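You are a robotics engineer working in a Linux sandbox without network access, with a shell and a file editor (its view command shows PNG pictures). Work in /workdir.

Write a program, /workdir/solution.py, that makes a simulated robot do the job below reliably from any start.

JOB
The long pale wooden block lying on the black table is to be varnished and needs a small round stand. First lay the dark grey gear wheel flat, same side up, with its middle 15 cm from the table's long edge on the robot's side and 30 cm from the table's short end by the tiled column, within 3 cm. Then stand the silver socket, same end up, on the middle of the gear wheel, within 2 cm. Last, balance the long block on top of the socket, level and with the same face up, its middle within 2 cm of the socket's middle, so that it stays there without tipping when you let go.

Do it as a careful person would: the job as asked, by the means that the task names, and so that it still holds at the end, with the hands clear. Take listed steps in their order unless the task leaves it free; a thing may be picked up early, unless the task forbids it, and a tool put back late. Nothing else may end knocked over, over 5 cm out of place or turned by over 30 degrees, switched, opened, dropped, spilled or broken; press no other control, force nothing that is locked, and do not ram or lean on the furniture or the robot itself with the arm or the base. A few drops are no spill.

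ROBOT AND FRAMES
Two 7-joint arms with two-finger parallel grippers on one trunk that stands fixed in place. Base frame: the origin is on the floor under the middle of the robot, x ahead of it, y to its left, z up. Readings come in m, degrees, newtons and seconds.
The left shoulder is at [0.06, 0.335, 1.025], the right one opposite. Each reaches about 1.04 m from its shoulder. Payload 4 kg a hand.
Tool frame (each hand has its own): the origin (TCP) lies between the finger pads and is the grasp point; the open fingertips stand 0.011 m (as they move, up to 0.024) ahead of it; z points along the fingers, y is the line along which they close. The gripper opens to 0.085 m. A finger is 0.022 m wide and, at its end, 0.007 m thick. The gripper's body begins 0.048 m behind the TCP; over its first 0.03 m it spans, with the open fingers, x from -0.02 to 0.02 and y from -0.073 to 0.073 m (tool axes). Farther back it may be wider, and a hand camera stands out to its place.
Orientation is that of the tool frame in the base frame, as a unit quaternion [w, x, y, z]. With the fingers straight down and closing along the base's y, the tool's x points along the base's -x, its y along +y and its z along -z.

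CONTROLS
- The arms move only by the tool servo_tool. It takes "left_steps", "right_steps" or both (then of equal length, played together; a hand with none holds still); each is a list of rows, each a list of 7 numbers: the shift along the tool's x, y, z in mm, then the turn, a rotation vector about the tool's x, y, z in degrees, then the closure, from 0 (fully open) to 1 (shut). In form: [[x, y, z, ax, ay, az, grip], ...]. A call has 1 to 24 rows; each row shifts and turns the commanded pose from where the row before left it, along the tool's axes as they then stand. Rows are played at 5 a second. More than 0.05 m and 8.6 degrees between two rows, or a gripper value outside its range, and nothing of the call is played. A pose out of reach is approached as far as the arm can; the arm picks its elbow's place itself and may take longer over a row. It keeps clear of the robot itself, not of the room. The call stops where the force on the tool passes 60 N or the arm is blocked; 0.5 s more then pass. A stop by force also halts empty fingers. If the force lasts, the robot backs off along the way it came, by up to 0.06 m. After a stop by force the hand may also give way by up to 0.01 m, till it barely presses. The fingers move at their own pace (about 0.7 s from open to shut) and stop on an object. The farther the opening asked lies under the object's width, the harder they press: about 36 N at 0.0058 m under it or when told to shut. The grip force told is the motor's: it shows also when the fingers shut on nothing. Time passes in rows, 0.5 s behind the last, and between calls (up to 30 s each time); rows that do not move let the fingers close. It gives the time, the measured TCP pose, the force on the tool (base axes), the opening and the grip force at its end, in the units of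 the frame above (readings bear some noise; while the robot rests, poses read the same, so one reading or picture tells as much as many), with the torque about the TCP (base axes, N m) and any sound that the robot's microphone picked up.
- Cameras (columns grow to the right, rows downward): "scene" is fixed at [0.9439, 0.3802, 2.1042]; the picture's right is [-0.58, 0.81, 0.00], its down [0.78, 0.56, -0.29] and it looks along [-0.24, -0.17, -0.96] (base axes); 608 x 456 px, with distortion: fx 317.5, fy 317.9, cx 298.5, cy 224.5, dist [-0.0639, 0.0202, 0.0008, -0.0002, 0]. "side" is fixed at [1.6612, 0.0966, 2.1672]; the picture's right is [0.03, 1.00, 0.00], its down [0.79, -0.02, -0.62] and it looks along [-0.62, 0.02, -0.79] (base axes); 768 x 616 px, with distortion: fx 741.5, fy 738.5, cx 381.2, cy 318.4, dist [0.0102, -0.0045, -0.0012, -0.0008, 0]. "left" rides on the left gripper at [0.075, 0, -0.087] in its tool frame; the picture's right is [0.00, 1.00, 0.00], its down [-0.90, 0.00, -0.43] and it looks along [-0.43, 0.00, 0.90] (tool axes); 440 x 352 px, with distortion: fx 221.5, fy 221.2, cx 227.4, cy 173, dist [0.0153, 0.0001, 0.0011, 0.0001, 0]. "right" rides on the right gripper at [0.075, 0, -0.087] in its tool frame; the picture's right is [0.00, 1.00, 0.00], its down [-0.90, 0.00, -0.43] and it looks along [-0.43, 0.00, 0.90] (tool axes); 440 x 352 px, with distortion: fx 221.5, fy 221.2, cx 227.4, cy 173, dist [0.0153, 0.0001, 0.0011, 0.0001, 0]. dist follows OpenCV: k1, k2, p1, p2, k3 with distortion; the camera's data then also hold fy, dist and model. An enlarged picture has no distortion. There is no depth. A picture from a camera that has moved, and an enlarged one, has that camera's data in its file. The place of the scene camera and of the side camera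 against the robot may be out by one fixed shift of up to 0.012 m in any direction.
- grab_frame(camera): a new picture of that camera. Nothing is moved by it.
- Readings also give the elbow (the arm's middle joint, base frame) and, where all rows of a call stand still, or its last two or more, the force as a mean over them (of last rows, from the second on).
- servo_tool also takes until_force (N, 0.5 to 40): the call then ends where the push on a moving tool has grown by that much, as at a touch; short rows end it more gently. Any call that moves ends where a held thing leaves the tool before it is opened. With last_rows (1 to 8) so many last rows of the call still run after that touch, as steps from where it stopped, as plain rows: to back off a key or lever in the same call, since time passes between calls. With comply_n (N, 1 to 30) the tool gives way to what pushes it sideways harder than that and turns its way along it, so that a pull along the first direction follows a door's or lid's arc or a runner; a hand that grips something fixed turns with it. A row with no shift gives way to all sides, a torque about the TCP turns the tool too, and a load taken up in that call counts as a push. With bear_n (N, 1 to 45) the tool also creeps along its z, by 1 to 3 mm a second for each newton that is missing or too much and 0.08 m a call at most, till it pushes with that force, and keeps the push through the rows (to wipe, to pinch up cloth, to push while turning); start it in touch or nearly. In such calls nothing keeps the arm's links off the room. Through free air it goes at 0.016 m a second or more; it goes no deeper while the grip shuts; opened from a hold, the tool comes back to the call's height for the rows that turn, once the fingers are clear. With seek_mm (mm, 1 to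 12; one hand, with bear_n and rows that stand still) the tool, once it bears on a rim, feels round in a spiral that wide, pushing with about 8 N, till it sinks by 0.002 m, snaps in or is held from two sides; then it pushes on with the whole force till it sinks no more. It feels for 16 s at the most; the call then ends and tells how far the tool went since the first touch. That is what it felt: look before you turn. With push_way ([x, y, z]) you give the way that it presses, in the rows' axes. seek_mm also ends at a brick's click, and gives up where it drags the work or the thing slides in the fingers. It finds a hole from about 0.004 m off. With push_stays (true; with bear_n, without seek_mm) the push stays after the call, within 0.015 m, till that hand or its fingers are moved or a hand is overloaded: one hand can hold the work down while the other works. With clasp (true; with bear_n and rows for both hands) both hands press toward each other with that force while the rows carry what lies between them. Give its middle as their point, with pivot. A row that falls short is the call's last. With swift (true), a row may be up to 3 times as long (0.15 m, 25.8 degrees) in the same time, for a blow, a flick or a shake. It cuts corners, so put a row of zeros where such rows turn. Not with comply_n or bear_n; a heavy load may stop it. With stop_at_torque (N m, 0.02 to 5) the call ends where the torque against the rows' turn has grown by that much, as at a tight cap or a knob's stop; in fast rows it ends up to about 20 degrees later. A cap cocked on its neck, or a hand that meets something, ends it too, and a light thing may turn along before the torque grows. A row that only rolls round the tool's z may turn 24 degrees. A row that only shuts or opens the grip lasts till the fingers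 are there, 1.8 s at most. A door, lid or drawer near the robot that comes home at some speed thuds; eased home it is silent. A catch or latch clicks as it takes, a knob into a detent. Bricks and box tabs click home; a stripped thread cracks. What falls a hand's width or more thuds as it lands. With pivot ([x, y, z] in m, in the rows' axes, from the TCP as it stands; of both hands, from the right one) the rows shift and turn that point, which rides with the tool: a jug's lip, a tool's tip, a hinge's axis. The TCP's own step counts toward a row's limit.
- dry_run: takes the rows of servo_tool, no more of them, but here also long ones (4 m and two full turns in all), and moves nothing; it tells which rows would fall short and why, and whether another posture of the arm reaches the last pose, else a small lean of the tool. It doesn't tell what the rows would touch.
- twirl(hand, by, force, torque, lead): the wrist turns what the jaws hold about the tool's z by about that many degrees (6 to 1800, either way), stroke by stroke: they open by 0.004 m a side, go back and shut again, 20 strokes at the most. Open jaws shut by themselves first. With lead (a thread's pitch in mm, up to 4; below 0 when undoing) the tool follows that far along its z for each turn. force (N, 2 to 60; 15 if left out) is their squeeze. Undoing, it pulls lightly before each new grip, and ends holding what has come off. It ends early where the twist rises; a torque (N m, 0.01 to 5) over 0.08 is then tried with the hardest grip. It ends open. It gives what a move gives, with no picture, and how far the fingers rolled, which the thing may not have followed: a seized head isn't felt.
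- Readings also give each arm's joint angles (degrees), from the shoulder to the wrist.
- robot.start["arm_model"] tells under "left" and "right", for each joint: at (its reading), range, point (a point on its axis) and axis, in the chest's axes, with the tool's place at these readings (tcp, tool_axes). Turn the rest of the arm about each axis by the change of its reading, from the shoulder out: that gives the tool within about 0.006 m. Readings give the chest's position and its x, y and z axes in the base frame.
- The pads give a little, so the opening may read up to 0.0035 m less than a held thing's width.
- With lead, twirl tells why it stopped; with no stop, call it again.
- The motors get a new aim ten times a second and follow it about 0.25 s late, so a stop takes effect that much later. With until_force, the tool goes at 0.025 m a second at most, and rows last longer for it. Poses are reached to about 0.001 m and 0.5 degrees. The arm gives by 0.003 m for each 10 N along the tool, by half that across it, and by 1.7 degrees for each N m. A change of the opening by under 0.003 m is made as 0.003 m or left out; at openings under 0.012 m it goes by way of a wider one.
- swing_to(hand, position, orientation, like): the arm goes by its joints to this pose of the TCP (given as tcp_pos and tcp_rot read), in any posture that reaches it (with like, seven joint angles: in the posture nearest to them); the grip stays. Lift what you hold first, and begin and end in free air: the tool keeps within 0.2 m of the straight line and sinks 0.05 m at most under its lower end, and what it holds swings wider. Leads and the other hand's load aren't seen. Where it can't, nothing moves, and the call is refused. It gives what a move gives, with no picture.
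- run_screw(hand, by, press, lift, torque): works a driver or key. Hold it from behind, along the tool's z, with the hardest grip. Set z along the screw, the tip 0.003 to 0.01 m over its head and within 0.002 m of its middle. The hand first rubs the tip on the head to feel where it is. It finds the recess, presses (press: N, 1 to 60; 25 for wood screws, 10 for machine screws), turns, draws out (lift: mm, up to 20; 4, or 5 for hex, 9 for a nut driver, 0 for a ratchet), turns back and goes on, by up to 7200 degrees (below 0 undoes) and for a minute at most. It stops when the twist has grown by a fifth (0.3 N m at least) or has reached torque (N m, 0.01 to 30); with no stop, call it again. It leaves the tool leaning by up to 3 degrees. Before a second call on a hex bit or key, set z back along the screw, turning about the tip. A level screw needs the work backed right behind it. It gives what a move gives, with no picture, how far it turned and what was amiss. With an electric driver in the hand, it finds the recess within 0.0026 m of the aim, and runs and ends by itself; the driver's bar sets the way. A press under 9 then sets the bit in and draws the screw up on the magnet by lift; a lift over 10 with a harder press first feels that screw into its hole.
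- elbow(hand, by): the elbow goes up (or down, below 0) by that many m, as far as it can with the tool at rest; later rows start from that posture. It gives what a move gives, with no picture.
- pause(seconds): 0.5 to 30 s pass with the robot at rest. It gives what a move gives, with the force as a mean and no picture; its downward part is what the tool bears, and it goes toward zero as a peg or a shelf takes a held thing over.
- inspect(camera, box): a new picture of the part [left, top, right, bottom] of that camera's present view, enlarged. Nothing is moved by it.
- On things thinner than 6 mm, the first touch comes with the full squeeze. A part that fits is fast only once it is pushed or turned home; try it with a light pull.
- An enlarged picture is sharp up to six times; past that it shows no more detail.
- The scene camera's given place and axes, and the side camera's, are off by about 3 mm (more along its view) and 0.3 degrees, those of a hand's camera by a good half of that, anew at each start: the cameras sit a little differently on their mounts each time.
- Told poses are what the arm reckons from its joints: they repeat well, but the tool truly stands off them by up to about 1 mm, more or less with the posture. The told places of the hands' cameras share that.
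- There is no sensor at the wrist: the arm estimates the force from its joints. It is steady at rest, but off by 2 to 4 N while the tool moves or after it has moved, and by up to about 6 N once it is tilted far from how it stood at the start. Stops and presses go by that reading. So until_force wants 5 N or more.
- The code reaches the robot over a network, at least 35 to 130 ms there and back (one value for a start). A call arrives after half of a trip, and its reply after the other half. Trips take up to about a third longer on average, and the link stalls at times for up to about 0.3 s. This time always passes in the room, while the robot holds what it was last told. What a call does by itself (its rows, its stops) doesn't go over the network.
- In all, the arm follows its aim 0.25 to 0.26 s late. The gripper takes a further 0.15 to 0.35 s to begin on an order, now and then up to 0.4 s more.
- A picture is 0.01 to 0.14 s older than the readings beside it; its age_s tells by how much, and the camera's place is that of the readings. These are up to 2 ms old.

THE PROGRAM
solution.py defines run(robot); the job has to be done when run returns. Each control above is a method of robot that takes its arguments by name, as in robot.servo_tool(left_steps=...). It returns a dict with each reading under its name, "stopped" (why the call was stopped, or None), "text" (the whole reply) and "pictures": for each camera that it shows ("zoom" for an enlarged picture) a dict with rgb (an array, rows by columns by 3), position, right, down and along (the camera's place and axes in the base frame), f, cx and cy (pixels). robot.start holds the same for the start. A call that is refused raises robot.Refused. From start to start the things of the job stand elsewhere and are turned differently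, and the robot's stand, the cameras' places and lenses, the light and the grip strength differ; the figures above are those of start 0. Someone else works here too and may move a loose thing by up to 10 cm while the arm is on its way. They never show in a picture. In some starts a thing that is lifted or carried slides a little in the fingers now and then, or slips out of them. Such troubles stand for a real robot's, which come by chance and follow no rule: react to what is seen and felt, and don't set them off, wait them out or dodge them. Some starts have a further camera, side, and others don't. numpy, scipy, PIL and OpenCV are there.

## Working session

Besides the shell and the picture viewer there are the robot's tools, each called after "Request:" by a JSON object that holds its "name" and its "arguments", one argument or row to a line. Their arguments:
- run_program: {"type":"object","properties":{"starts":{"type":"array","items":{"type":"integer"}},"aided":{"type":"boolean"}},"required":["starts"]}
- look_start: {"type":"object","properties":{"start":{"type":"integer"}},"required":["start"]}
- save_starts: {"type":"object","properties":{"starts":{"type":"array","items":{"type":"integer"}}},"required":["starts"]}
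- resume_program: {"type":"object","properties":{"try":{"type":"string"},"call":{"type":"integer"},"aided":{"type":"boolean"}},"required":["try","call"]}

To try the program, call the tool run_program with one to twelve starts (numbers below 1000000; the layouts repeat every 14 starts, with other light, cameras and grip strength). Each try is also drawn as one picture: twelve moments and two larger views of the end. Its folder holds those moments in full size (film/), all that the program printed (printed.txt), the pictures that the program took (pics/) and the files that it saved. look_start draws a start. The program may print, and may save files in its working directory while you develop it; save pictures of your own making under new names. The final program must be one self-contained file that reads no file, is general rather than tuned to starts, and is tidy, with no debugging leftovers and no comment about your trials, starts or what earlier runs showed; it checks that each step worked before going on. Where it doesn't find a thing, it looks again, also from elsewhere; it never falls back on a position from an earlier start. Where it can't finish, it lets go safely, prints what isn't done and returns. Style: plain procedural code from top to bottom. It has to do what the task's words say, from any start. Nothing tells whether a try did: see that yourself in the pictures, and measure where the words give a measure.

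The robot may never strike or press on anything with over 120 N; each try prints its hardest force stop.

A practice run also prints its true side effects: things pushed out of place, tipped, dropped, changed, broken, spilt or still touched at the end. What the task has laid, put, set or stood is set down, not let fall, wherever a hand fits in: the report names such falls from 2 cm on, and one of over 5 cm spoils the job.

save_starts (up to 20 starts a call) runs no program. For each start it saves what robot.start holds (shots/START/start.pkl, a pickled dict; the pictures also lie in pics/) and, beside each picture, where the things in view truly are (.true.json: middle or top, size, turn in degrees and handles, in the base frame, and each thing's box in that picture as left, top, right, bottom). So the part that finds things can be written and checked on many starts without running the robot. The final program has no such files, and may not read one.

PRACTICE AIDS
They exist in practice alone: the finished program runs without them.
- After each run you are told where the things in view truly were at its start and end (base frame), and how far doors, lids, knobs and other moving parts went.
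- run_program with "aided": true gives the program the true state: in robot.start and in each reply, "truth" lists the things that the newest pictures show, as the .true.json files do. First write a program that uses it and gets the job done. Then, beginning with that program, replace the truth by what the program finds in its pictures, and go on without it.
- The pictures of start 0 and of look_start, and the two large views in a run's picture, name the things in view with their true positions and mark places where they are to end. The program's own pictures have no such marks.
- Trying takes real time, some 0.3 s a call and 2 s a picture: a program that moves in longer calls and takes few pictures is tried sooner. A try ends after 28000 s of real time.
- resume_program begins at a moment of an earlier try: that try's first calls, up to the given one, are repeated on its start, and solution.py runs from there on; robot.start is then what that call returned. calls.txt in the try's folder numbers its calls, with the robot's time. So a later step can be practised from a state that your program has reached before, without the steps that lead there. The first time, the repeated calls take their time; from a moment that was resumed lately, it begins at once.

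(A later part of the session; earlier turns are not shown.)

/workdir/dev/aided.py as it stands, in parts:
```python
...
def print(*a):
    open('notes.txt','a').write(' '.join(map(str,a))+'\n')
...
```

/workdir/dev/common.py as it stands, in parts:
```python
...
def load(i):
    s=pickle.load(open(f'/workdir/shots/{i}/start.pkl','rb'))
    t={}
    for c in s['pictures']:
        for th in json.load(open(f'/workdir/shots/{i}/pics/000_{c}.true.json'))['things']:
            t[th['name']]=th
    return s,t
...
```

```bash
cd /workdir; python3 dev/chk.py 013; grep -v "(call\|  fit\|  settle" runs/013_start113/notes.txt | cut -c1-260 | head -120
```

```text
013_start112 29.9 close_in!|39.5 close_in!|right gear |left socket |right block 
013_start113 32.5 close_in!|right gear |46.1 REACH|46.1 set_down!|47.5 REACH|47.5 set_down!|53.7 REACH|62.8 REACH|64.4 REACH|66.0 REACH|67.6 REACH|69.3 REACH|70.9 REACH|72.5 REACH|74.2 REACH|74.2 pick_up!|81.5 REACH|83.1 REACH|84.7 REACH|86.3 REACH|87.9 REACH|89.6 REACH|91.2 REACH|92.8 REACH|92.8 pick_up!|100.2 REACH|101.8 REACH|103.4 REACH|105.1 REACH|106.7 REACH|108.3 REACH|110.0 REACH|111.6 REACH|111.6 pick_up!|118.9 REACH|120.5 REACH|122.1 REACH|123.7 REACH|125.4 REACH|127.0 REACH|128.6 REACH|130.2 REACH|130.2 pick_up!|137.6 REACH|139.3 REACH|141.1 REACH|142.7 REACH|144.4 REACH|146.0 REACH|147.7 REACH|149.3 REACH|149.3 pick_up!|156.7 REACH|158.3 REACH|160.0 REACH|161.6 REACH|163.2 REACH|164.9 REACH|166.5 REACH|168.3 REACH|168.3 pick_up!|175.5 REACH|177.1 REACH|178.7 REACH|180.3 REACH|181.9 REACH|183.5 REACH|185.1 REACH|186.7 REACH|186.7 pick_up!|193.8 REACH|195.5 REACH|197.1 REACH|198.7 REACH|200.3 REACH|202.0 REACH|203.6 REACH|205.3 REACH|205.3 pick_up!|212.7 REACH|214.3 REACH|215.9 REACH|217.5 REACH|219.2 REACH|220.8 REACH|222.4 REACH|224.1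 REACH|224.1 pick_up!|231.6 REACH|233.5 REACH|235.1 REACH|236.9 REACH|238.6 REACH|240.2 REACH|241.9 REACH|243.5 REACH|243.5 pick_up!|251.2 REACH|252.8 REACH|254.5 REACH|256.1 REACH|257.8 REACH|259.4 REACH|261.1 REACH|262.7 REACH|262.7 pick_up!|271.4 REACH|273.1 REACH|274.7 REACH|277.1 REACH|278.8 REACH|280.4 REACH|282.0 REACH|283.6 REACH|283.6 pick_up!|291.0 REACH|292.6 REACH|294.3 REACH|295.9 REACH|297.6 REACH|299.2 REACH|300.8 REACH|302.5 REACH|302.5 pick_up!|310.4 REACH|312.8 REACH|314.4 REACH|316.0 REACH|317.7 REACH|319.3 REACH|320.9 REACH|322.6 REACH|322.6 pick_up!|331.3 REACH|332.9 REACH|334.6 REACH|336.2 REACH|337.9 REACH|339.5 REACH|341.1 REACH|342.7 REACH|342.7 pick_up!|350.8 REACH|352.6 REACH|354.3 REACH|355.9 REACH|357.6 REACH|359.2 REACH|360.9 REACH|362.5 REACH|362.5 pick_up!|370.6 REACH|372.4 REACH|374.0 REACH|375.6 REACH|377.3 REACH|379.6 REACH|381.3 REACH|382.9 REACH|382.9 pick_up!|390.2 REACH|391.8 REACH|393.5 REACH|395.1 REACH|396.7 REACH|398.3 REACH|399.9 REACH|401.5 REACH|401.5 pick_up!|408.9 REACH|410.5 REACH|412.1 REACH|413.8 REACH|415.4 REACH|417.0 REACH|418.5 REACH|420.1 REACH|420.1 pick_up!
013_start114 right gear |left socket |right block 
013_start115 right gear |left socket |left block |90.8 SLIP|94.6 line_up!|left block 
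013_start116 right gear |left socket |right block 
013_start117 right gear |right socket |60.1 SLIP|64.2 line_up!|80.8 close_in!|87.5 close_in!|94.4 close_in!|101.1 close_in!|101.1 pick_up!|left socket |right block 
013_start118 left gear |35.3 SLIP|38.1 set_down!|right gear |right socket |116.7 close_in!|left block 
013_start119 31.0 close_in!|right gear |right socket |left block 
013_start120 right gear |60.6 close_in!|left socket |right block |119.6 SLIP|122.7 line_up!|right block 
013_start121 right gear |left socket |left block 
013_start122 right gear |34.8 SLIP|38.1 set_down!|right gear |67.0 REACH|right socket |101.6 REACH|101.6 lost!|101.6 pick_up!|109.4 REACH|109.4 lost!|109.4 pick_up!|117.2 REACH|117.2 lost!|117.2 pick_up!|125.2 REACH|125.2 lost!|125.2 pick_up!|133.0 REACH|133.0 lost!|133.0 pick_up!|140.9 REACH|140.9 lost!|140.9 pick_up!|148.7 REACH|148.7 lost!|148.7 pick_up!|156.7 REACH|156.7 lost!|156.7 pick_up!|164.7 REACH|164.7 lost!|164.7 pick_up!|172.6 REACH|172.6 lost!|172.6 pick_up!|180.4 REACH|180.4 lost!|180.4 pick_up!|188.3 REACH|188.3 lost!|188.3 pick_up!|196.1 REACH|196.1 lost!|196.1 pick_up!|203.9 REACH|203.9 lost!|203.9 pick_up!|211.9 REACH|211.9 lost!|211.9 pick_up!|219.7 REACH|219.7 lost!|219.7 pick_up!|227.5 REACH|227.5 lost!|227.5 pick_up!
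013_start123 30.1 close_in!|right gear |right socket |left block 
   0.0 - rough_table() = table([0.48 -0.43 0.8] yaw 0.00)  [0.8s]
  10.8 - follow(left, [[0.3937 0.4 1.06 -180. -0.1146], [0.3937 0.4 1.06 0. 0.]], 0.0400) = None at [0.3936 0.3999 1.0595 0. 0.] w=0.0853 F=[-0.6, -0.3, 0.2] J=[-46, 7, -39, 98, 4, 76, 7] psi=-6 lb=76 [0.0s]
  18.4 - follow(right, [[0.4 -0.335 1.06 180. -0.1146], [0.4 -0.335 1.06 0. 0.]], 0.0400) = None at [0.4002 -0.3345 1.0598 -0.1146 -0.2292] w=0.0853 F=[-0.2, -0.4, 0.1] J=[120, -7, 118, 100, 7, 76, -4] psi=6 lb=76 [0.0s]
  18.4 > find_table()
  18.4   - fit_table(table([0.48 -0.43 0.8] yaw 0.00), 0.0030, 1.0000, [-1.5 -1.25 -1. -0.75 -0.5 -0.25 0. 0.25 0.5 0.75 1. 1.25 1.5]) = table([0.4658 -0.4263 0.8] yaw -0.25)  [0.0s]
  18.4   - fit_table(table([0.48 -0.43 0.8] yaw 0.00), 0.0030, 1.0000, [-1.5 -1.25 -1. -0.75 -0.5 -0.25 0. 0.25 0.5 0.75 1. 1.25 1.5]) = table([0.4734 -0.4289 0.8] yaw -0.75)  [0.1s]
  20.5   - follow(right, [[0.4002 -0.3345 1.0598 -0.1146 -0.2292], [0.5185 -0.2864 1.028 0. 10.], [0.5185 -0.2864 1.028 0. 10.]], 0.0350) = None at [0.5183 -0.2857 1.0282 0.4566 10.2] w=0.0853 F=[0.2, -1.4, -0.7] J=[142, -22, 123, 95, 23, 64, -24] psi=20 lb=62
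  20.5   - fit_table(table([0.4658 -0.4263 0.8] yaw -0.25), 0.0015, 0.3000, [0.0000]) = table([0.4903 -0.4263 0.8] yaw -0.25)  [0.0s]
  20.5 < find_table() = True  [0.2s]
  20.5 > survey()
  21.4   - follow(right, [[0.5183 -0.2857 1.0282 0.4566 10.2]]) = None at [0.518 -0.2859 1.0285 0.4566 10.2] w=0.0853 F=[0.2, -1.3, -0.5] J=[142, -21, 123, 95, 23, 64, -24] psi=20 lb=62 [0.0s]
  22.8   - follow(right, [[0.4 -0.335 1.06 0. 0.]], 0.0400) = None at [0.4005 -0.3344 1.06 0.0007 0.3438] w=0.0853 F=[0.4, 0.1, -0.2] J=[119, -6, 118, 101, 6, 76, -3] psi=5 lb=76 [0.0s]
  22.8   - find_block([0.7553 0.1675 0.8], 0.5500) = block([0.6289 0.1891 0.825] hd 87.7 up [0. 0. 1.] match=0.94 outline=0.95 details=0.89)  [0.1s]
  22.8   - find_gear([0.6321 -0.007 0.8], 0.1700) = None  [0.1s]
  22.8   - find_gear([0.8821 -0.008 0.8], 0.1700) = None  [0.1s]
  22.8   - find_gear([0.6309 -0.2869 0.8], 0.1700) = None  [0.1s]
  22.8   - find_gear([0.8809 -0.288 0.8], 0.1700) = gear([0.9309 -0.2873 0.813] hd 11.4 up [0. 0. 1.] match=0.87 outline=0.99 details=0.87)  [0.1s]
  22.8   - find_socket([0.6321 -0.007 0.8], 0.1700) = None  [0.3s]
  22.8   - find_socket([0.8821 -0.008 0.8], 0.1700) = None  [0.3s]
  22.8   - find_socket([0.6309 -0.2869 0.8], 0.1700) = socket([0.6244 -0.2195 0.819] hd 0.0 up [0. 0. 1.] match=0.92 outline=1.00 details=0.94)  [0.1s]
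  22.8 < survey() = None block([0.6289 0.1891 0.825] hd 87.7 up [0. 0. 1.] match=0.94 outline=0.95 details=0.89); gear([0.9309 -0.2873 0.813] hd 11.4 up [0. 0. 1.] match=0.87 outline=0.99 details=0.87); socket([0.6244 -0.2195 0.819] hd 0.0 up [0. 0. 1.] match=
  22.8 > pick_up(gear)
  22.8   - choose_plan(gear) = plan(right gear goal=True open=0.085 grasp=[0.9319 -0.2873 0.8213 0. 40.] place=[0.6425 -0.1275 0.8213 -30. 40.] cost=15.2 off=[-0.0061 0. 0.0057])  [0.1s]
  29.1   - follow(right, [[0.4005 -0.3344 1.06 0.0007 0.3438], [0.8896 -0.2873 0.98 0. 40.], [0.8896 -0.2873 0.9119 0. 40.]], 0.0350) = None at [0.8884 -0.2903 0.9086 -0.2241 39.5] w=0.0853 F=[-0.5, -0.5, 0.3] J=[167, -59, 144, 59, 54, 35, -34] psi=29 lb=28 [0
  29.1   > look_again(gear)
  29.1     - find_gear([0.9309 -0.2873 0.813], 0.0300) = gear([0.9275 -0.2882 0.813] hd 11.4 up [0. 0. 1.] match=0.90 outline=1.00 details=0.99)  [0.0s]
  29.1   < look_again() = True  [0.0s]
  29.1   - choose_plan(gear) = plan(right gear goal=True open=0.085 grasp=[0.9286 -0.2882 0.8213 0. 40.] place=[0.6425 -0.1275 0.8213 -30. 40.] cost=14.8 off=[-0.0061 0. 0.0057])  [0.1s]
  29.1   > close_in(plan(right gear goal=True open=0.085 grasp=[0.9286 -0.2882 0.8213 0. 40.] place=[0.6425 -0.1275 0.8213 -30. 40.] cost=14.8 off=[-0.0061 0. 0.0057]))
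  31.0     - follow(right, [[0.9074 -0.2882 0.8666 0. 40.]], 0.0150) = None at [0.9075 -0.2883 0.866 -0.245 39.9] w=0.0853 F=[-0.3, -1.0, 0.4] J=[168, -64, 145, 56, 56, 33, -34] psi=30 lb=26 [0.0s]
  31.0     - confirm(gear([0.9275 -0.2882 0.813] hd 11.4 up [0. 0. 1.] match=0.90 outline=1.00 details=0.99 measured=1.00), 0.0100) = None  [0.0s]
  32.5     - follow(right, [[0.8906 -0.2882 0.9023 -0.245 39.9], [0.8863 -0.2882 0.9119 0. 40.]], 0.0150) = None at [0.8858 -0.2885 0.9126 0.2838 40.] w=0.0853 F=[0.0, -0.7, -0.7] J=[166, -58, 143, 61, 56, 35, -35] psi=29 lb=27 [0.0s]
  32.5   < close_in() = False  [0.0s]
  32.5   > look_again(gear)
  32.5     - find_gear([0.9275 -0.2882 0.813], 0.0300) = None  [0.0s]
  32.5     - find_gear([0.9275 -0.2882 0.813], 0.1400) = gear([0.9411 -0.1904 0.813] hd -0.1 up [0. 0. 1.] match=0.72 outline=0.72 details=0.84)  [0.1s]
  32.5   < look_again() = True  [0.1s]
  32.5   - choose_plan(gear) = plan(right gear goal=True open=0.085 grasp=[0.9421 -0.1902 0.8213 10. 40.] place=[0.6425 -0.1275 0.8213 -30. 40.] cost=19.4 off=[-0.0061 0. 0.0057])  [0.1s]
  35.0   - follow(right, [[0.8858 -0.2885 0.98 0.2838 40.], [0.9005 -0.1976 0.98 10. 40.], [0.9005 -0.1976 0.9119 10. 40.]], 0.0350) = None at [0.9014 -0.1968 0.9139 10. 40.4] w=0.0853 F=[-0.1, 0.4, 2.2] J=[172, -63, 137, 53, 55, 38, -25] psi=36 lb=31 [0.0s]
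  35.0   > look_again(gear)
  35.0     - find_gear([0.9411 -0.1904 0.813], 0.0300) = gear([0.9406 -0.1915 0.813] hd -0.2 up [0. 0. 1.] match=0.92 outline=0.99 details=0.99)  [0.0s]
  35.0   < look_again() = True  [0.0s]
  35.0   - choose_plan(gear) = plan(right gear goal=True open=0.085 grasp=[0.9416 -0.1913 0.8213 10. 40.] place=[0.6425 -0.1275 0.8213 -30. 40.] cost=19.0 off=[-0.0061 0. 0.0057])  [0.1s]
  35.0   > close_in(plan(right gear goal=True open=0.085 grasp=[0.9416 -0.1913 0.8213 10. 40.] place=[0.6425 -0.1275 0.8213 -30. 40.] cost=19.0 off=[-0.0061 0. 0.0057]))
  36.9     - follow(right, [[0.9208 -0.195 0.8666 10. 40.]], 0.0150) = None at [0.9199 -0.1956 0.8645 10. 39.7] w=0.0853 F=[-0.3, -0.4, 0.5] J=[173, -69, 138, 48, 56, 37, -23] psi=38 lb=30 [0.0s]
  36.9     - confirm(gear([0.9406 -0.1915 0.813] hd -0.2 up [0. 0. 1.] match=0.92 outline=0.99 details=0.99 measured=1.00), 0.0100) = gear([0.9402 -0.1908 0.813] hd -0.2 up [0. 0. 1.] match=0.83 outline=0.91 details=0.79 measured=1.00)  [0.0s]
  39.6     - follow(right, [[0.9412 -0.1906 0.8213 10. 40.]], 0.0050) = None at [0.9413 -0.1911 0.8217 10. 40.] w=0.0853 F=[-0.8, -0.3, 1.4] J=[175, -75, 137, 40, 57, 36, -21] psi=39 lb=31 [0.0s]
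  39.6     - confirm(gear([0.9402 -0.1908 0.813] hd -0.2 up [0. 0. 1.] match=0.83 outline=0.91 details=0.79 measured=1.00), 0.0120) = gear([0.9396 -0.1905 0.813] hd -0.2 up [0. 0. 1.] match=0.69 outline=1.00 details=0.98 measured=1.00)  [0.0s]
  41.4     - set_opening(right, 0.0000) = None w=0.0793 [0.0s]
  41.4   < close_in() = True  [0.1s]
  41.4 < pick_up() = plan(right gear goal=True open=0.085 grasp=[0.9416 -0.1913 0.8213 10. 40.] place=[0.6425 -0.1275 0.8213 -30. 40.] cost=19.0 off=[-0.0061 0. 0.0057])  [0.8s]
  41.4 > deliver(plan(right gear goal=True open=0.085 grasp=[0.9416 -0.1913 0.8213 10. 40.] place=[0.6425 -0.1275 0.8213 -30. 40.] cost=19.0 off=[-0.0061 0. 0.0057]))
  41.4   > set_down(plan(right gear goal=True open=0.085 grasp=[0.9416 -0.1913 0.8213 10. 40.] place=[0.6425 -0.1275 0.8213 -30. 40.] cost=19.0 off=[-0.0061 0. 0.0057]))
  46.1     - follow(right, route17 [0.9415 -0.192 0.8243 10. 40.]..[0.6425 -0.1275 0.8413 -30. 40.] zmax 0.841 zmin 0.824, 0.0210) = out of reach at [0.6614 -0.1301 0.8412 -27.3 39.9] w=0.0793 F=[-0.2, -0.9, -5.3] J=[175, -81, 94, 93, 118, 103, -112] psi=82 lb
  46.1   < set_down() = False  [0.4s]
  46.1   > set_down(plan(right gear goal=True open=0.085 grasp=[0.9416 -0.1913 0.8213 10. 40.] place=[0.7733 0.0324 0.8213 0. 40.] cost=19.0 off=[-0.0061 0. 0.0057]))
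  47.5     - follow(right, route11 [0.6614 -0.1301 0.8413 -27.3 39.9]..[0.7733 0.0324 0.8413 0. 40.] zmax 0.841 zmin 0.841, 0.0210) = out of reach at [0.6615 -0.1302 0.8416 -27.3 39.9] w=0.0793 F=[-0.3, -0.9, -5.2] J=[175, -81, 94, 93, 118, 103, -112] psi=82 l
  47.5   < set_down() = False  [0.3s]
  47.5   > let_go(right)
  48.3     - set_opening(right, 0.0000) = None w=0.0793 [0.0s]
  51.5     - follow(right, [[0.6615 -0.1302 0.81 -27.3 39.9]], 0.0020) = hand): the force on the tool changed by as much as was asked at [0.6618 -0.13 0.8214 -27.4 40.] w=0.0793 F=[-0.7, -0.9, -1.5] J=[175, -85, 92, 94, 122, 104, -112] psi=86 lb=21 [0.0s]
  52.7     - set_opening(right, 0.0850) = None w=0.0853 [0.0s]
  53.7     - follow(right, [[0.6393 -0.1183 0.876 -27.4 40.]], 0.0150) = out of reach at [0.6592 -0.1295 0.8281 -27.4 40.] w=0.0853 F=[0.1, -0.7, -1.5] J=[175, -86, 90, 94, 122, 106, -112] psi=87 lb=22 [0.0s]
  54.5     - set_opening(right, 0.0850) = None w=0.0853 [0.0s]
  54.5   < let_go() = None  [0.0s]
  54.5 < deliver() = None  [0.8s]
  54.5 > survey()
  56.5   - follow(right, [[0.659 -0.1298 0.98 -27.4 40.]]) = None at [0.6598 -0.1316 0.9797 -27.9 39.8] w=0.0853 F=[-0.5, -0.8, -0.1] J=[175, -62, 96, 86, 100, 98, -105] psi=68 lb=40 [0.0s]
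  58.9   - follow(right, [[0.4 -0.335 1.06 0. 0.]], 0.0400) = None at [0.4005 -0.334 1.0606 0.0005 0.2292] w=0.0853 F=[0.1, 0.6, -0.7] J=[122, -49, 65, 100, 44, 101, -56] psi=74 lb=76 [0.0s]
  58.9   - confirm(block([0.6289 0.1891 0.825] hd 87.7 up [0. 0. 1.] match=0.94 outline=0.95 details=0.89), 0.0150) = block([0.6289 0.1889 0.825] hd 87.8 up [0. 0. 1.] match=0.94 outline=0.95 details=0.91)  [0.0s]
  58.9   - confirm(gear([0.6606 -0.1297 0.813] hd -37.5 up [0. 0. 1.] ), 0.0150) = gear([0.6658 -0.1278 0.813] hd -37.7 up [0. 0. 1.] match=0.92 outline=1.00 details=0.97)  [0.0s]
  58.9   - confirm(socket([0.6244 -0.2195 0.819] hd 0.0 up [0. 0. 1.] match=0.92 outline=1.00 details=0.94), 0.0150) = socket([0.6245 -0.2193 0.819] hd 0.0 up [0. 0. 1.] match=0.91 outline=1.00 details=0.99)  [0.0s]
  58.9 < survey() = None sander([0.8853 0.1575 0.8175] hd 92.0 up [0. 0. 1.] match=0.97); block([0.6289 0.1891 0.825] hd 87.7 up [0. 0. 1.] match=0.94 outline=0.95 details=0.89); gear([0.6606 -0.1297 0.813] hd -37.5 up [0. 0. 1.] ); socket([0.6244 -0.2195 0.81
  58.9 > pick_up(gear)
  58.9   - choose_plan(gear) = plan(right gear goal=True open=0.085 grasp=[0.6606 -0.1297 0.8174 30. 0.] place=[0.6416 -0.127 0.8174 40. 0.] cost=2.2 off=[0. 0. 0.0044])  [0.5s]
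  62.8   - follow(right, [[0.4005 -0.334 1.0606 0.0005 0.2292], [0.6606 -0.1297 0.98 30. 0.], [0.6606 -0.1297 0.9174 30. 0.]], 0.0350) = out of reach at [0.652 -0.1348 0.9799 29.3 -0.5597] w=0.0853 F=[-1.9, -0.5, -0.6] J=[176, -66, 93, 47, 70, 105, -15] psi=78
  62.8   > look_again(gear)
  62.8     - find_gear([0.6606 -0.1297 0.813], 0.0300) = gear([0.6623 -0.1273 0.813] hd 7.3 up [0. 0. 1.] match=0.91 outline=1.00 details=0.99)  [0.0s]
  62.8   < look_again() = True  [0.1s]
  62.8   - choose_plan(gear) = plan(right gear goal=True open=0.085 grasp=[0.6623 -0.1273 0.8174 30. 0.] place=[0.6416 -0.127 0.8174 40. 0.] cost=2.2 off=[0. 0. 0.0044])  [0.4s]
  64.4   - follow(right, [[0.652 -0.1348 0.98 29.3 -0.5597], [0.6623 -0.1273 0.98 30. 0.], [0.6623 -0.1273 0.9174 30. 0.]], 0.0350) = out of reach at [0.6543 -0.1348 0.9805 29.3 -0.3037] w=0.0853 F=[-1.9, -1.5, -1.1] J=[176, -64, 96, 46, 67, 103, -14] psi=74 l
  64.4   > look_again(gear)
  64.4     - find_gear([0.6623 -0.1273 0.813], 0.0300) = gear([0.662 -0.1273 0.813] hd 7.4 up [0. 0. 1.] match=0.93 outline=1.00 details=0.98)  [0.0s]
  64.4   < look_again() = True  [0.1s]
  64.4   - choose_plan(gear) = plan(right gear goal=True open=0.085 grasp=[0.662 -0.1273 0.8174 30. 0.] place=[0.6416 -0.127 0.8174 40. 0.] cost=2.2 off=[0. 0. 0.0044])  [0.4s]
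  66.0   - follow(right, [[0.6543 -0.1348 0.9805 29.3 -0.3037], [0.662 -0.1273 0.98 30. 0.], [0.662 -0.1273 0.9174 30. 0.]], 0.0350) = out of reach at [0.6555 -0.1346 0.9802 29.3 0.1109] w=0.0853 F=[-1.0, -0.5, -0.2] J=[175, -64, 96, 47, 67, 103, -14] psi=75 l
  66.0   > look_again(gear)
  66.0     - find_gear([0.662 -0.1273 0.813], 0.0300) = gear([0.6621 -0.1274 0.813] hd 7.4 up [0. 0. 1.] match=0.93 outline=1.00 details=0.99)  [0.0s]
  66.0   < look_again() = True  [0.1s]
  66.0   - choose_plan(gear) = plan(right gear goal=True open=0.085 grasp=[0.6621 -0.1274 0.8174 30. 0.] place=[0.6416 -0.127 0.8174 40. 0.] cost=2.2 off=[0. 0. 0.0044])  [0.4s]
  67.6   - follow(right, [[0.6555 -0.1346 0.9802 29.3 0.1109], [0.6621 -0.1274 0.98 30. 0.], [0.6621 -0.1274 0.9174 30. 0.]], 0.0350) = out of reach at [0.6564 -0.1347 0.9801 29.3 0.1109] w=0.0853 F=[-1.1, -0.2, -0.7] J=[176, -64, 96, 47, 67, 103, -14] psi=74 
  67.6   > look_again(gear)
  67.6     - find_gear([0.6621 -0.1274 0.813], 0.0300) = gear([0.6624 -0.1275 0.813] hd 7.4 up [0. 0. 1.] match=0.93 outline=1.00 details=0.99)  [0.0s]
  67.6   < look_again() = True  [0.1s]
  67.6   - choose_plan(gear) = plan(right gear goal=True open=0.085 grasp=[0.6624 -0.1275 0.8174 30. 0.] place=[0.6416 -0.127 0.8174 40. 0.] cost=2.2 off=[0. 0. 0.0044])  [0.4s]
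  69.3   - follow(right, [[0.6564 -0.1347 0.9801 29.3 0.1109], [0.6624 -0.1275 0.98 30. 0.], [0.6624 -0.1275 0.9174 30. 0.]], 0.0350) = out of reach at [0.6572 -0.1345 0.9801 29.3 0.3379] w=0.0853 F=[-1.0, 0.1, -1.4] J=[175, -64, 96, 46, 67, 103, -14] psi=75 l
  69.3   > look_again(gear)
  69.3     - find_gear([0.6624 -0.1275 0.813], 0.0300) = gear([0.6622 -0.1273 0.813] hd 7.4 up [0. 0. 1.] match=0.93 outline=1.00 details=0.99)  [0.0s]
  69.3   < look_again() = True  [0.1s]
  69.3   - choose_plan(gear) = plan(right gear goal=True open=0.085 grasp=[0.6622 -0.1273 0.8174 30. 0.] place=[0.6416 -0.127 0.8174 40. 0.] cost=2.2 off=[0. 0. 0.0044])  [0.4s]
  70.9   - follow(right, [[0.6572 -0.1345 0.9801 29.3 0.3379], [0.6622 -0.1273 0.98 30. 0.], [0.6622 -0.1273 0.9174 30. 0.]], 0.0350) = out of reach at [0.6574 -0.1344 0.9797 29.2 0.2795] w=0.0853 F=[-1.1, 0.0, -0.2] J=[176, -65, 94, 47, 69, 104, -15] psi=77 l
  70.9   > look_again(gear)
  70.9     - find_gear([0.6622 -0.1273 0.813], 0.0300) = gear([0.6619 -0.1275 0.813] hd 7.4 up [0. 0. 1.] match=0.90 outline=1.00 details=0.99)  [0.0s]
  70.9   < look_again() = True  [0.1s]
  70.9   - choose_plan(gear) = plan(right gear goal=True open=0.085 grasp=[0.6619 -0.1275 0.8174 30. 0.] place=[0.6416 -0.127 0.8174 40. 0.] cost=2.2 off=[0. 0. 0.0044])  [0.4s]
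  72.5   - follow(right, [[0.6574 -0.1344 0.98 29.2 0.2795], [0.6619 -0.1275 0.98 30. 0.], [0.6619 -0.1275 0.9174 30. 0.]], 0.0350) = out of reach at [0.6574 -0.1344 0.9798 29.2 0.2795] w=0.0853 F=[-1.1, 0.0, -0.2] J=[176, -65, 94, 47, 69, 104, -15] psi=77 lb=
  72.5   > look_again(gear)
  72.5     - find_gear([0.6619 -0.1275 0.813], 0.0300) = gear([0.6619 -0.1274 0.813] hd 7.4 up [0. 0. 1.] match=0.93 outline=1.00 details=0.99)  [0.0s]
  72.5   < look_again() = True  [0.1s]
  72.5   - choose_plan(gear) = plan(right gear goal=True open=0.085 grasp=[0.6619 -0.1274 0.8174 30. 0.] place=[0.6416 -0.127 0.8174 40. 0.] cost=2.2 off=[0. 0. 0.0044])  [0.4s]
  74.2   - follow(right, [[0.6574 -0.1344 0.98 29.2 0.2795], [0.6619 -0.1274 0.98 30. 0.], [0.6619 -0.1274 0.9174 30. 0.]], 0.0350) = out of reach at [0.6564 -0.1349 0.9804 29.2 0.4966] w=0.0853 F=[0.1, -0.7, -1.4] J=[175, -65, 94, 48, 69, 103, -15] psi=77 lb=
  74.2   > look_again(gear)
  74.2     - find_gear([0.6619 -0.1274 0.813], 0.0300) = gear([0.6619 -0.127 0.813] hd 7.4 up [0. 0. 1.] match=0.93 outline=1.00 details=0.99)  [0.0s]
  74.2   < look_again() = True  [0.1s]
  74.2 < pick_up() = None  [3.7s]
  74.2 > survey()
  75.2   - follow(right, [[0.6564 -0.1349 0.9804 29.2 0.4966]]) = None at [0.6565 -0.1352 0.9803 29.2 0.4966] w=0.0853 F=[-0.1, -0.5, -1.0] J=[175, -65, 94, 48, 69, 103, -15] psi=77 lb=86 [0.0s]
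  77.6   - follow(right, [[0.4 -0.335 1.06 0. 0.]], 0.0400) = None at [0.3993 -0.3352 1.0602 -0.1139 0.2288] w=0.0853 F=[0.6, -1.2, 1.0] J=[120, -48, 66, 101, 44, 100, -55] psi=73 lb=76 [0.0s]
  77.6   - confirm(block([0.6289 0.1891 0.825] hd 87.7 up [0. 0. 1.] match=0.94 outline=0.95 details=0.89), 0.0150) = block([0.6291 0.1891 0.825] hd 87.8 up [0. 0. 1.] match=0.94 outline=0.95 details=0.91)  [0.0s]
  77.6   - confirm(gear([0.6619 -0.127 0.813] hd 7.4 up [0. 0. 1.] match=0.93 outline=1.00 details=0.99 measured=1.00), 0.0150) = gear([0.6658 -0.1278 0.813] hd 7.3 up [0. 0. 1.] match=0.92 outline=1.00 details=1.00 measured=1.00)  [0.0s]
```

```bash
cd /workdir; cat > dev/jstart.py <<'E'
import pickle,glob,numpy as np
for s in sorted(int(p.split('/')[-2]) for p in glob.glob('/workdir/shots/*/start.pkl')):
    d=pickle.load(open('/workdir/shots/%d/start.pkl'%s,'rb'))
    if s<30: print(s, s%14, 'L',np.round(d['left_joint angles']).astype(int), np.round(d['left_tcp_pos'],2),'R',np.round(d['right_joint angles']).astype(int),np.round(d['right_tcp_pos'],2), 'side' in d['pictures'])
d=pickle.load(open('/workdir/shots/0/start.pkl','rb'))
for h in ('left','right'):
    print(h); 
    for k,v in d['arm_model'][h].items(): print('  ',k,v)
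E
python3 dev/jstart.py; for r in runs/013_*; do echo $r; grep "follow" $r/notes.txt | head -2 | sed 's/.*J=/J=/'; done
```

```text
0 0 L [  3  21 -34  85  12  78 142] [0.44 0.13 1.04] R [ -42    6    3   98    0   77 -135] [ 0.31 -0.57  1.06] True
1 1 L [  5  19 -30  84  10  79 144] [0.44 0.14 1.06] R [-42  32 -77  90  32  83 142] [ 0.46 -0.29  1.04] True
2 2 L [-10  21 -49  87  16  80 140] [0.43 0.16 1.06] R [ -39    5    4   94    0   80 -136] [ 0.32 -0.57  1.08] True
3 3 L [ -9  12 -38  83   8  88 152] [0.42 0.2  1.12] R [ -3  19 -41  85  13  80 142] [ 0.43 -0.15  1.06] True
4 4 L [ 13  21 -25  78   9  83 142] [0.45 0.11 1.07] R [-52  34 -90  89  34  91 142] [ 0.44 -0.32  1.08] True
5 5 L [  2  11 -23  88   4  82 155] [0.42 0.2  1.09] R [-12  18 -48  86  14  82 143] [ 0.43 -0.17  1.08] True
6 6 L [ -1  10 -26  83   4  87 156] [0.41 0.2  1.12] R [-27  28 -60  84  24  82 147] [ 0.48 -0.25  1.05] True
7 7 L [ 35  12  -6  77   1  92 140] [0.37 0.08 1.14] R [  38   29   68   81  -27   87 -152] [ 0.51 -0.35  1.06] True
8 8 L [  7  19 -31  78  10  85 143] [0.44 0.13 1.09] R [-36  20 -76  84  19  91 141] [ 0.41 -0.22  1.12] True
9 9 L [ -6  20 -25  84   9  78 160] [0.49 0.24 1.05] R [-30  28 -64  83  26  84 146] [ 0.48 -0.26  1.06] True
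10 10 L [ 22  37 -20  44  12 101 144] [0.54 0.05 1.11] R [  30   24   55   86  -20   80 -154] [ 0.5  -0.38  1.04] True
11 11 L [ -4  29 -38  75  18  82 147] [0.52 0.17 1.04] R [-38  19 -75  89  19  86 142] [ 0.4  -0.22  1.1 ] True
12 12 L [ -4  19 -22  83   7  80 162] [0.49 0.24 1.06] R [-21  14 -53  82  11  90 149] [ 0.41 -0.2   1.13] True
13 13 L [-10  19 -48  86  14  81 142] [0.43 0.16 1.07] R [-28  18 -64  90  16  82 143] [ 0.41 -0.21  1.08] True
14 0 L [  2  18 -36  74  11  90 144] [0.44 0.14 1.12] R [-10  18 -47  87  13  80 143] [ 0.43 -0.17  1.07] True
15 1 L [ 39  11   0  77   0  91 141] [0.37 0.08 1.14] R [-37  21 -79  84  20  92 140] [ 0.4  -0.22  1.12] True
16 2 L [ -6   9 -29  83   4  89 157] [0.41 0.21 1.13] R [ -5  19 -44  81  13  85 142] [ 0.43 -0.15  1.09] True
17 3 L [138 -35  93  84  35  93 138] [0.48 0.26 1.08] R [ -1  17 -38  75  10  92 145] [ 0.43 -0.15  1.13] True
18 4 L [ 19  22 -21  70   8  89 142] [0.45 0.08 1.1 ] R [  43   26   70   90  -25   81 -151] [ 0.48 -0.35  1.04] True
19 5 L [-17  22 -40  86  14  77 156] [0.48 0.25 1.04] R [ -7  31 -45  75  21  83 143] [ 0.52 -0.17  1.04] True
20 6 L [-33  26 -82  82  25  94 134] [0.41 0.2  1.12] R [-37  34 -81  81  34  93 140] [ 0.47 -0.27  1.09] True
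21 7 L [ 21  35 -19  51  11  95 145] [0.54 0.07 1.09] R [-30  29 -65  83  26  85 146] [ 0.48 -0.26  1.06] True
22 8 L [ -1  22 -42  84  15  80 139] [0.44 0.13 1.05] R [-38  26 -86  87  26  91 133] [ 0.41 -0.22  1.1 ] True
23 9 L [  4  14 -28  76   7  91 149] [0.43 0.16 1.13] R [ -4  18 -41  81  12  86 144] [ 0.43 -0.16  1.1 ] True
24 10 L [ 21  24 -20  74   8  84 140] [0.45 0.07 1.07] R [  29   22   55   88  -19   79 -152] [ 0.49 -0.4   1.04] True
25 11 L [ 35  10  -4  78   1  91 141] [0.37 0.09 1.14] R [-48  38 -89  92  38  88 137] [ 0.45 -0.31  1.04] True
26 12 L [  3   9 -20  82   3  89 157] [0.41 0.2  1.13] R [ -4  14 -36  77   8  92 149] [ 0.42 -0.18  1.13] True
27 13 L [  7  24 -36  81  14  80 137] [0.45 0.1  1.05] R [-32  21 -72  89  20  85 139] [ 0.41 -0.2   1.08] True
28 0 L [  9  18 -25  84   8  80 146] [0.44 0.14 1.06] R [-33  34 -75  84  33  87 139] [ 0.48 -0.25  1.05] True
29 1 L [ 14  21 -25  76   9  84 142] [0.45 0.1  1.08] R [-40  30 -78  82  29  90 145] [ 0.46 -0.28  1.09] True
left
   at [3.17, 20.59, -34.46, 85.44, 11.77, 77.8, 141.57]
   range [[-175.0, 175.0], [-126.0, 126.0], [-175.0, 175.0], [2.0, 145.0], [-175.0, 175.0], [-117.0, 117.0], [-175.0, 175.0]]
   point [[0.06, 0.33, -0.1284], [0.0603, 0.3354, 0.0], [0.1345, 0.3376, 0.1969], [0.2047, 0.3285, 0.3952], [0.3605, 0.1968, 0.3517], [0.4414, 0.1324, 0.329], [0.4409, 0.1326, 0.1615]]
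   axis [[0.0, 0.0, -1.0], [0.0554, 0.9985, 0.0], [0.3511, -0.0195, 0.9361], [0.5745, 0.794, -0.1989], [0.765, -0.6073, -0.2146], [0.6218, 0.7832, 0.0004], [-0.0023, 0.0023, -1.0]]
   slides [False, False, False, False, False, False, False]
   tcp [0.4406, 0.133, 0.0195]
   tool_axes [[-1.0, 0.0004, 0.0024], [0.0004, 1.0, 0.0023], [-0.0023, 0.0023, -1.0]]
right
   at [-42.27, 5.67, 2.58, 97.62, -0.22, 76.76, -135.16]
   range [[-175.0, 175.0], [-126.0, 126.0], [-175.0, 175.0], [2.0, 145.0], [-175.0, 175.0], [-117.0, 117.0], [-175.0, 175.0]]
   point [[0.06, -0.33, -0.1284], [0.0564, -0.334, 0.0], [0.0675, -0.3527, 0.2093], [0.0874, -0.3622, 0.4187], [0.2356, -0.5008, 0.3707], [0.3087, -0.5735, 0.3464], [0.3086, -0.5733, 0.1789]]
   axis [[0.0, 0.0, 1.0], [0.6726, 0.74, 0.0], [-0.0731, 0.0665, -0.9951], [0.7051, 0.7091, -0.0045], [-0.6894, 0.687, 0.2298], [0.7058, 0.7085, -0.0007], [0.0011, -0.0001, 1.0]]
   slides [False, False, False, False, False, False, False]
   tcp [0.3085, -0.5733, 0.0369]
   tool_axes [[-1.0, 0.0009, 0.0011], [0.0009, 1.0, 0.0001], [-0.0011, 0.0001, -1.0]]
runs/013_start112
J=[-48, 7, -40, 98, 4, 76, 7] psi=-6 lb=76 [0.0s]
J=[-40, 8, -44, 98, 6, 77, -6] psi=7 lb=76 [0.0s]
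runs/013_start113
J=[-46, 7, -39, 98, 4, 76, 7] psi=-6 lb=76 [0.0s]
J=[120, -7, 118, 100, 7, 76, -4] psi=6 lb=76 [0.0s]
runs/013_start114
J=[-46, 7, -38, 98, 5, 76, 6] psi=-6 lb=76 [0.0s]
J=[-24, 6, -26, 98, 3, 76, -2] psi=4 lb=76 [0.0s]
runs/013_start115
J=[-45, 7, -38, 98, 5, 77, 7] psi=-6 lb=77 [0.0s]
J=[-37, 7, -40, 98, 5, 76, -4] psi=6 lb=76 [0.0s]
runs/013_start116
J=[-46, 7, -39, 98, 5, 76, 7] psi=-6 lb=76 [0.0s]
J=[-41, 8, -46, 98, 6, 77, -6] psi=8 lb=76 [0.0s]
runs/013_start117
J=[-47, 7, -39, 98, 4, 76, 7] psi=-6 lb=76 [0.0s]
J=[-16, 6, -20, 98, 2, 76, -4] psi=3 lb=76 [0.0s]
runs/013_start118
J=[-46, 7, -38, 98, 4, 76, 7] psi=-6 lb=76 [0.0s]
J=[-13, 6, -20, 98, 2, 77, -8] psi=3 lb=77 [0.0s]
runs/013_start119
J=[-46, 8, -38, 98, 4, 76, 7] psi=-6 lb=76 [0.0s]
J=[122, -6, 120, 101, 6, 76, -3] psi=4 lb=76 [0.0s]
runs/013_start120
J=[-46, 7, -39, 98, 5, 77, 7] psi=-6 lb=76 [0.0s]
J=[-36, 8, -43, 98, 5, 77, -8] psi=7 lb=76 [0.0s]
runs/013_start121
J=[-46, 7, -38, 98, 4, 76, 7] psi=-6 lb=76 [0.0s]
J=[-24, 6, -32, 98, 3, 77, -8] psi=5 lb=77 [0.0s]
runs/013_start122
J=[-46, 7, -39, 98, 5, 76, 7] psi=-6 lb=76 [0.0s]
J=[123, -7, 121, 100, 6, 77, -4] psi=5 lb=77 [0.0s]
runs/013_start123
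J=[-46, 7, -38, 98, 5, 76, 7] psi=-6 lb=76 [0.0s]
J=[-37, 7, -40, 98, 5, 76, -4] psi=6 lb=76 [0.0s]
```

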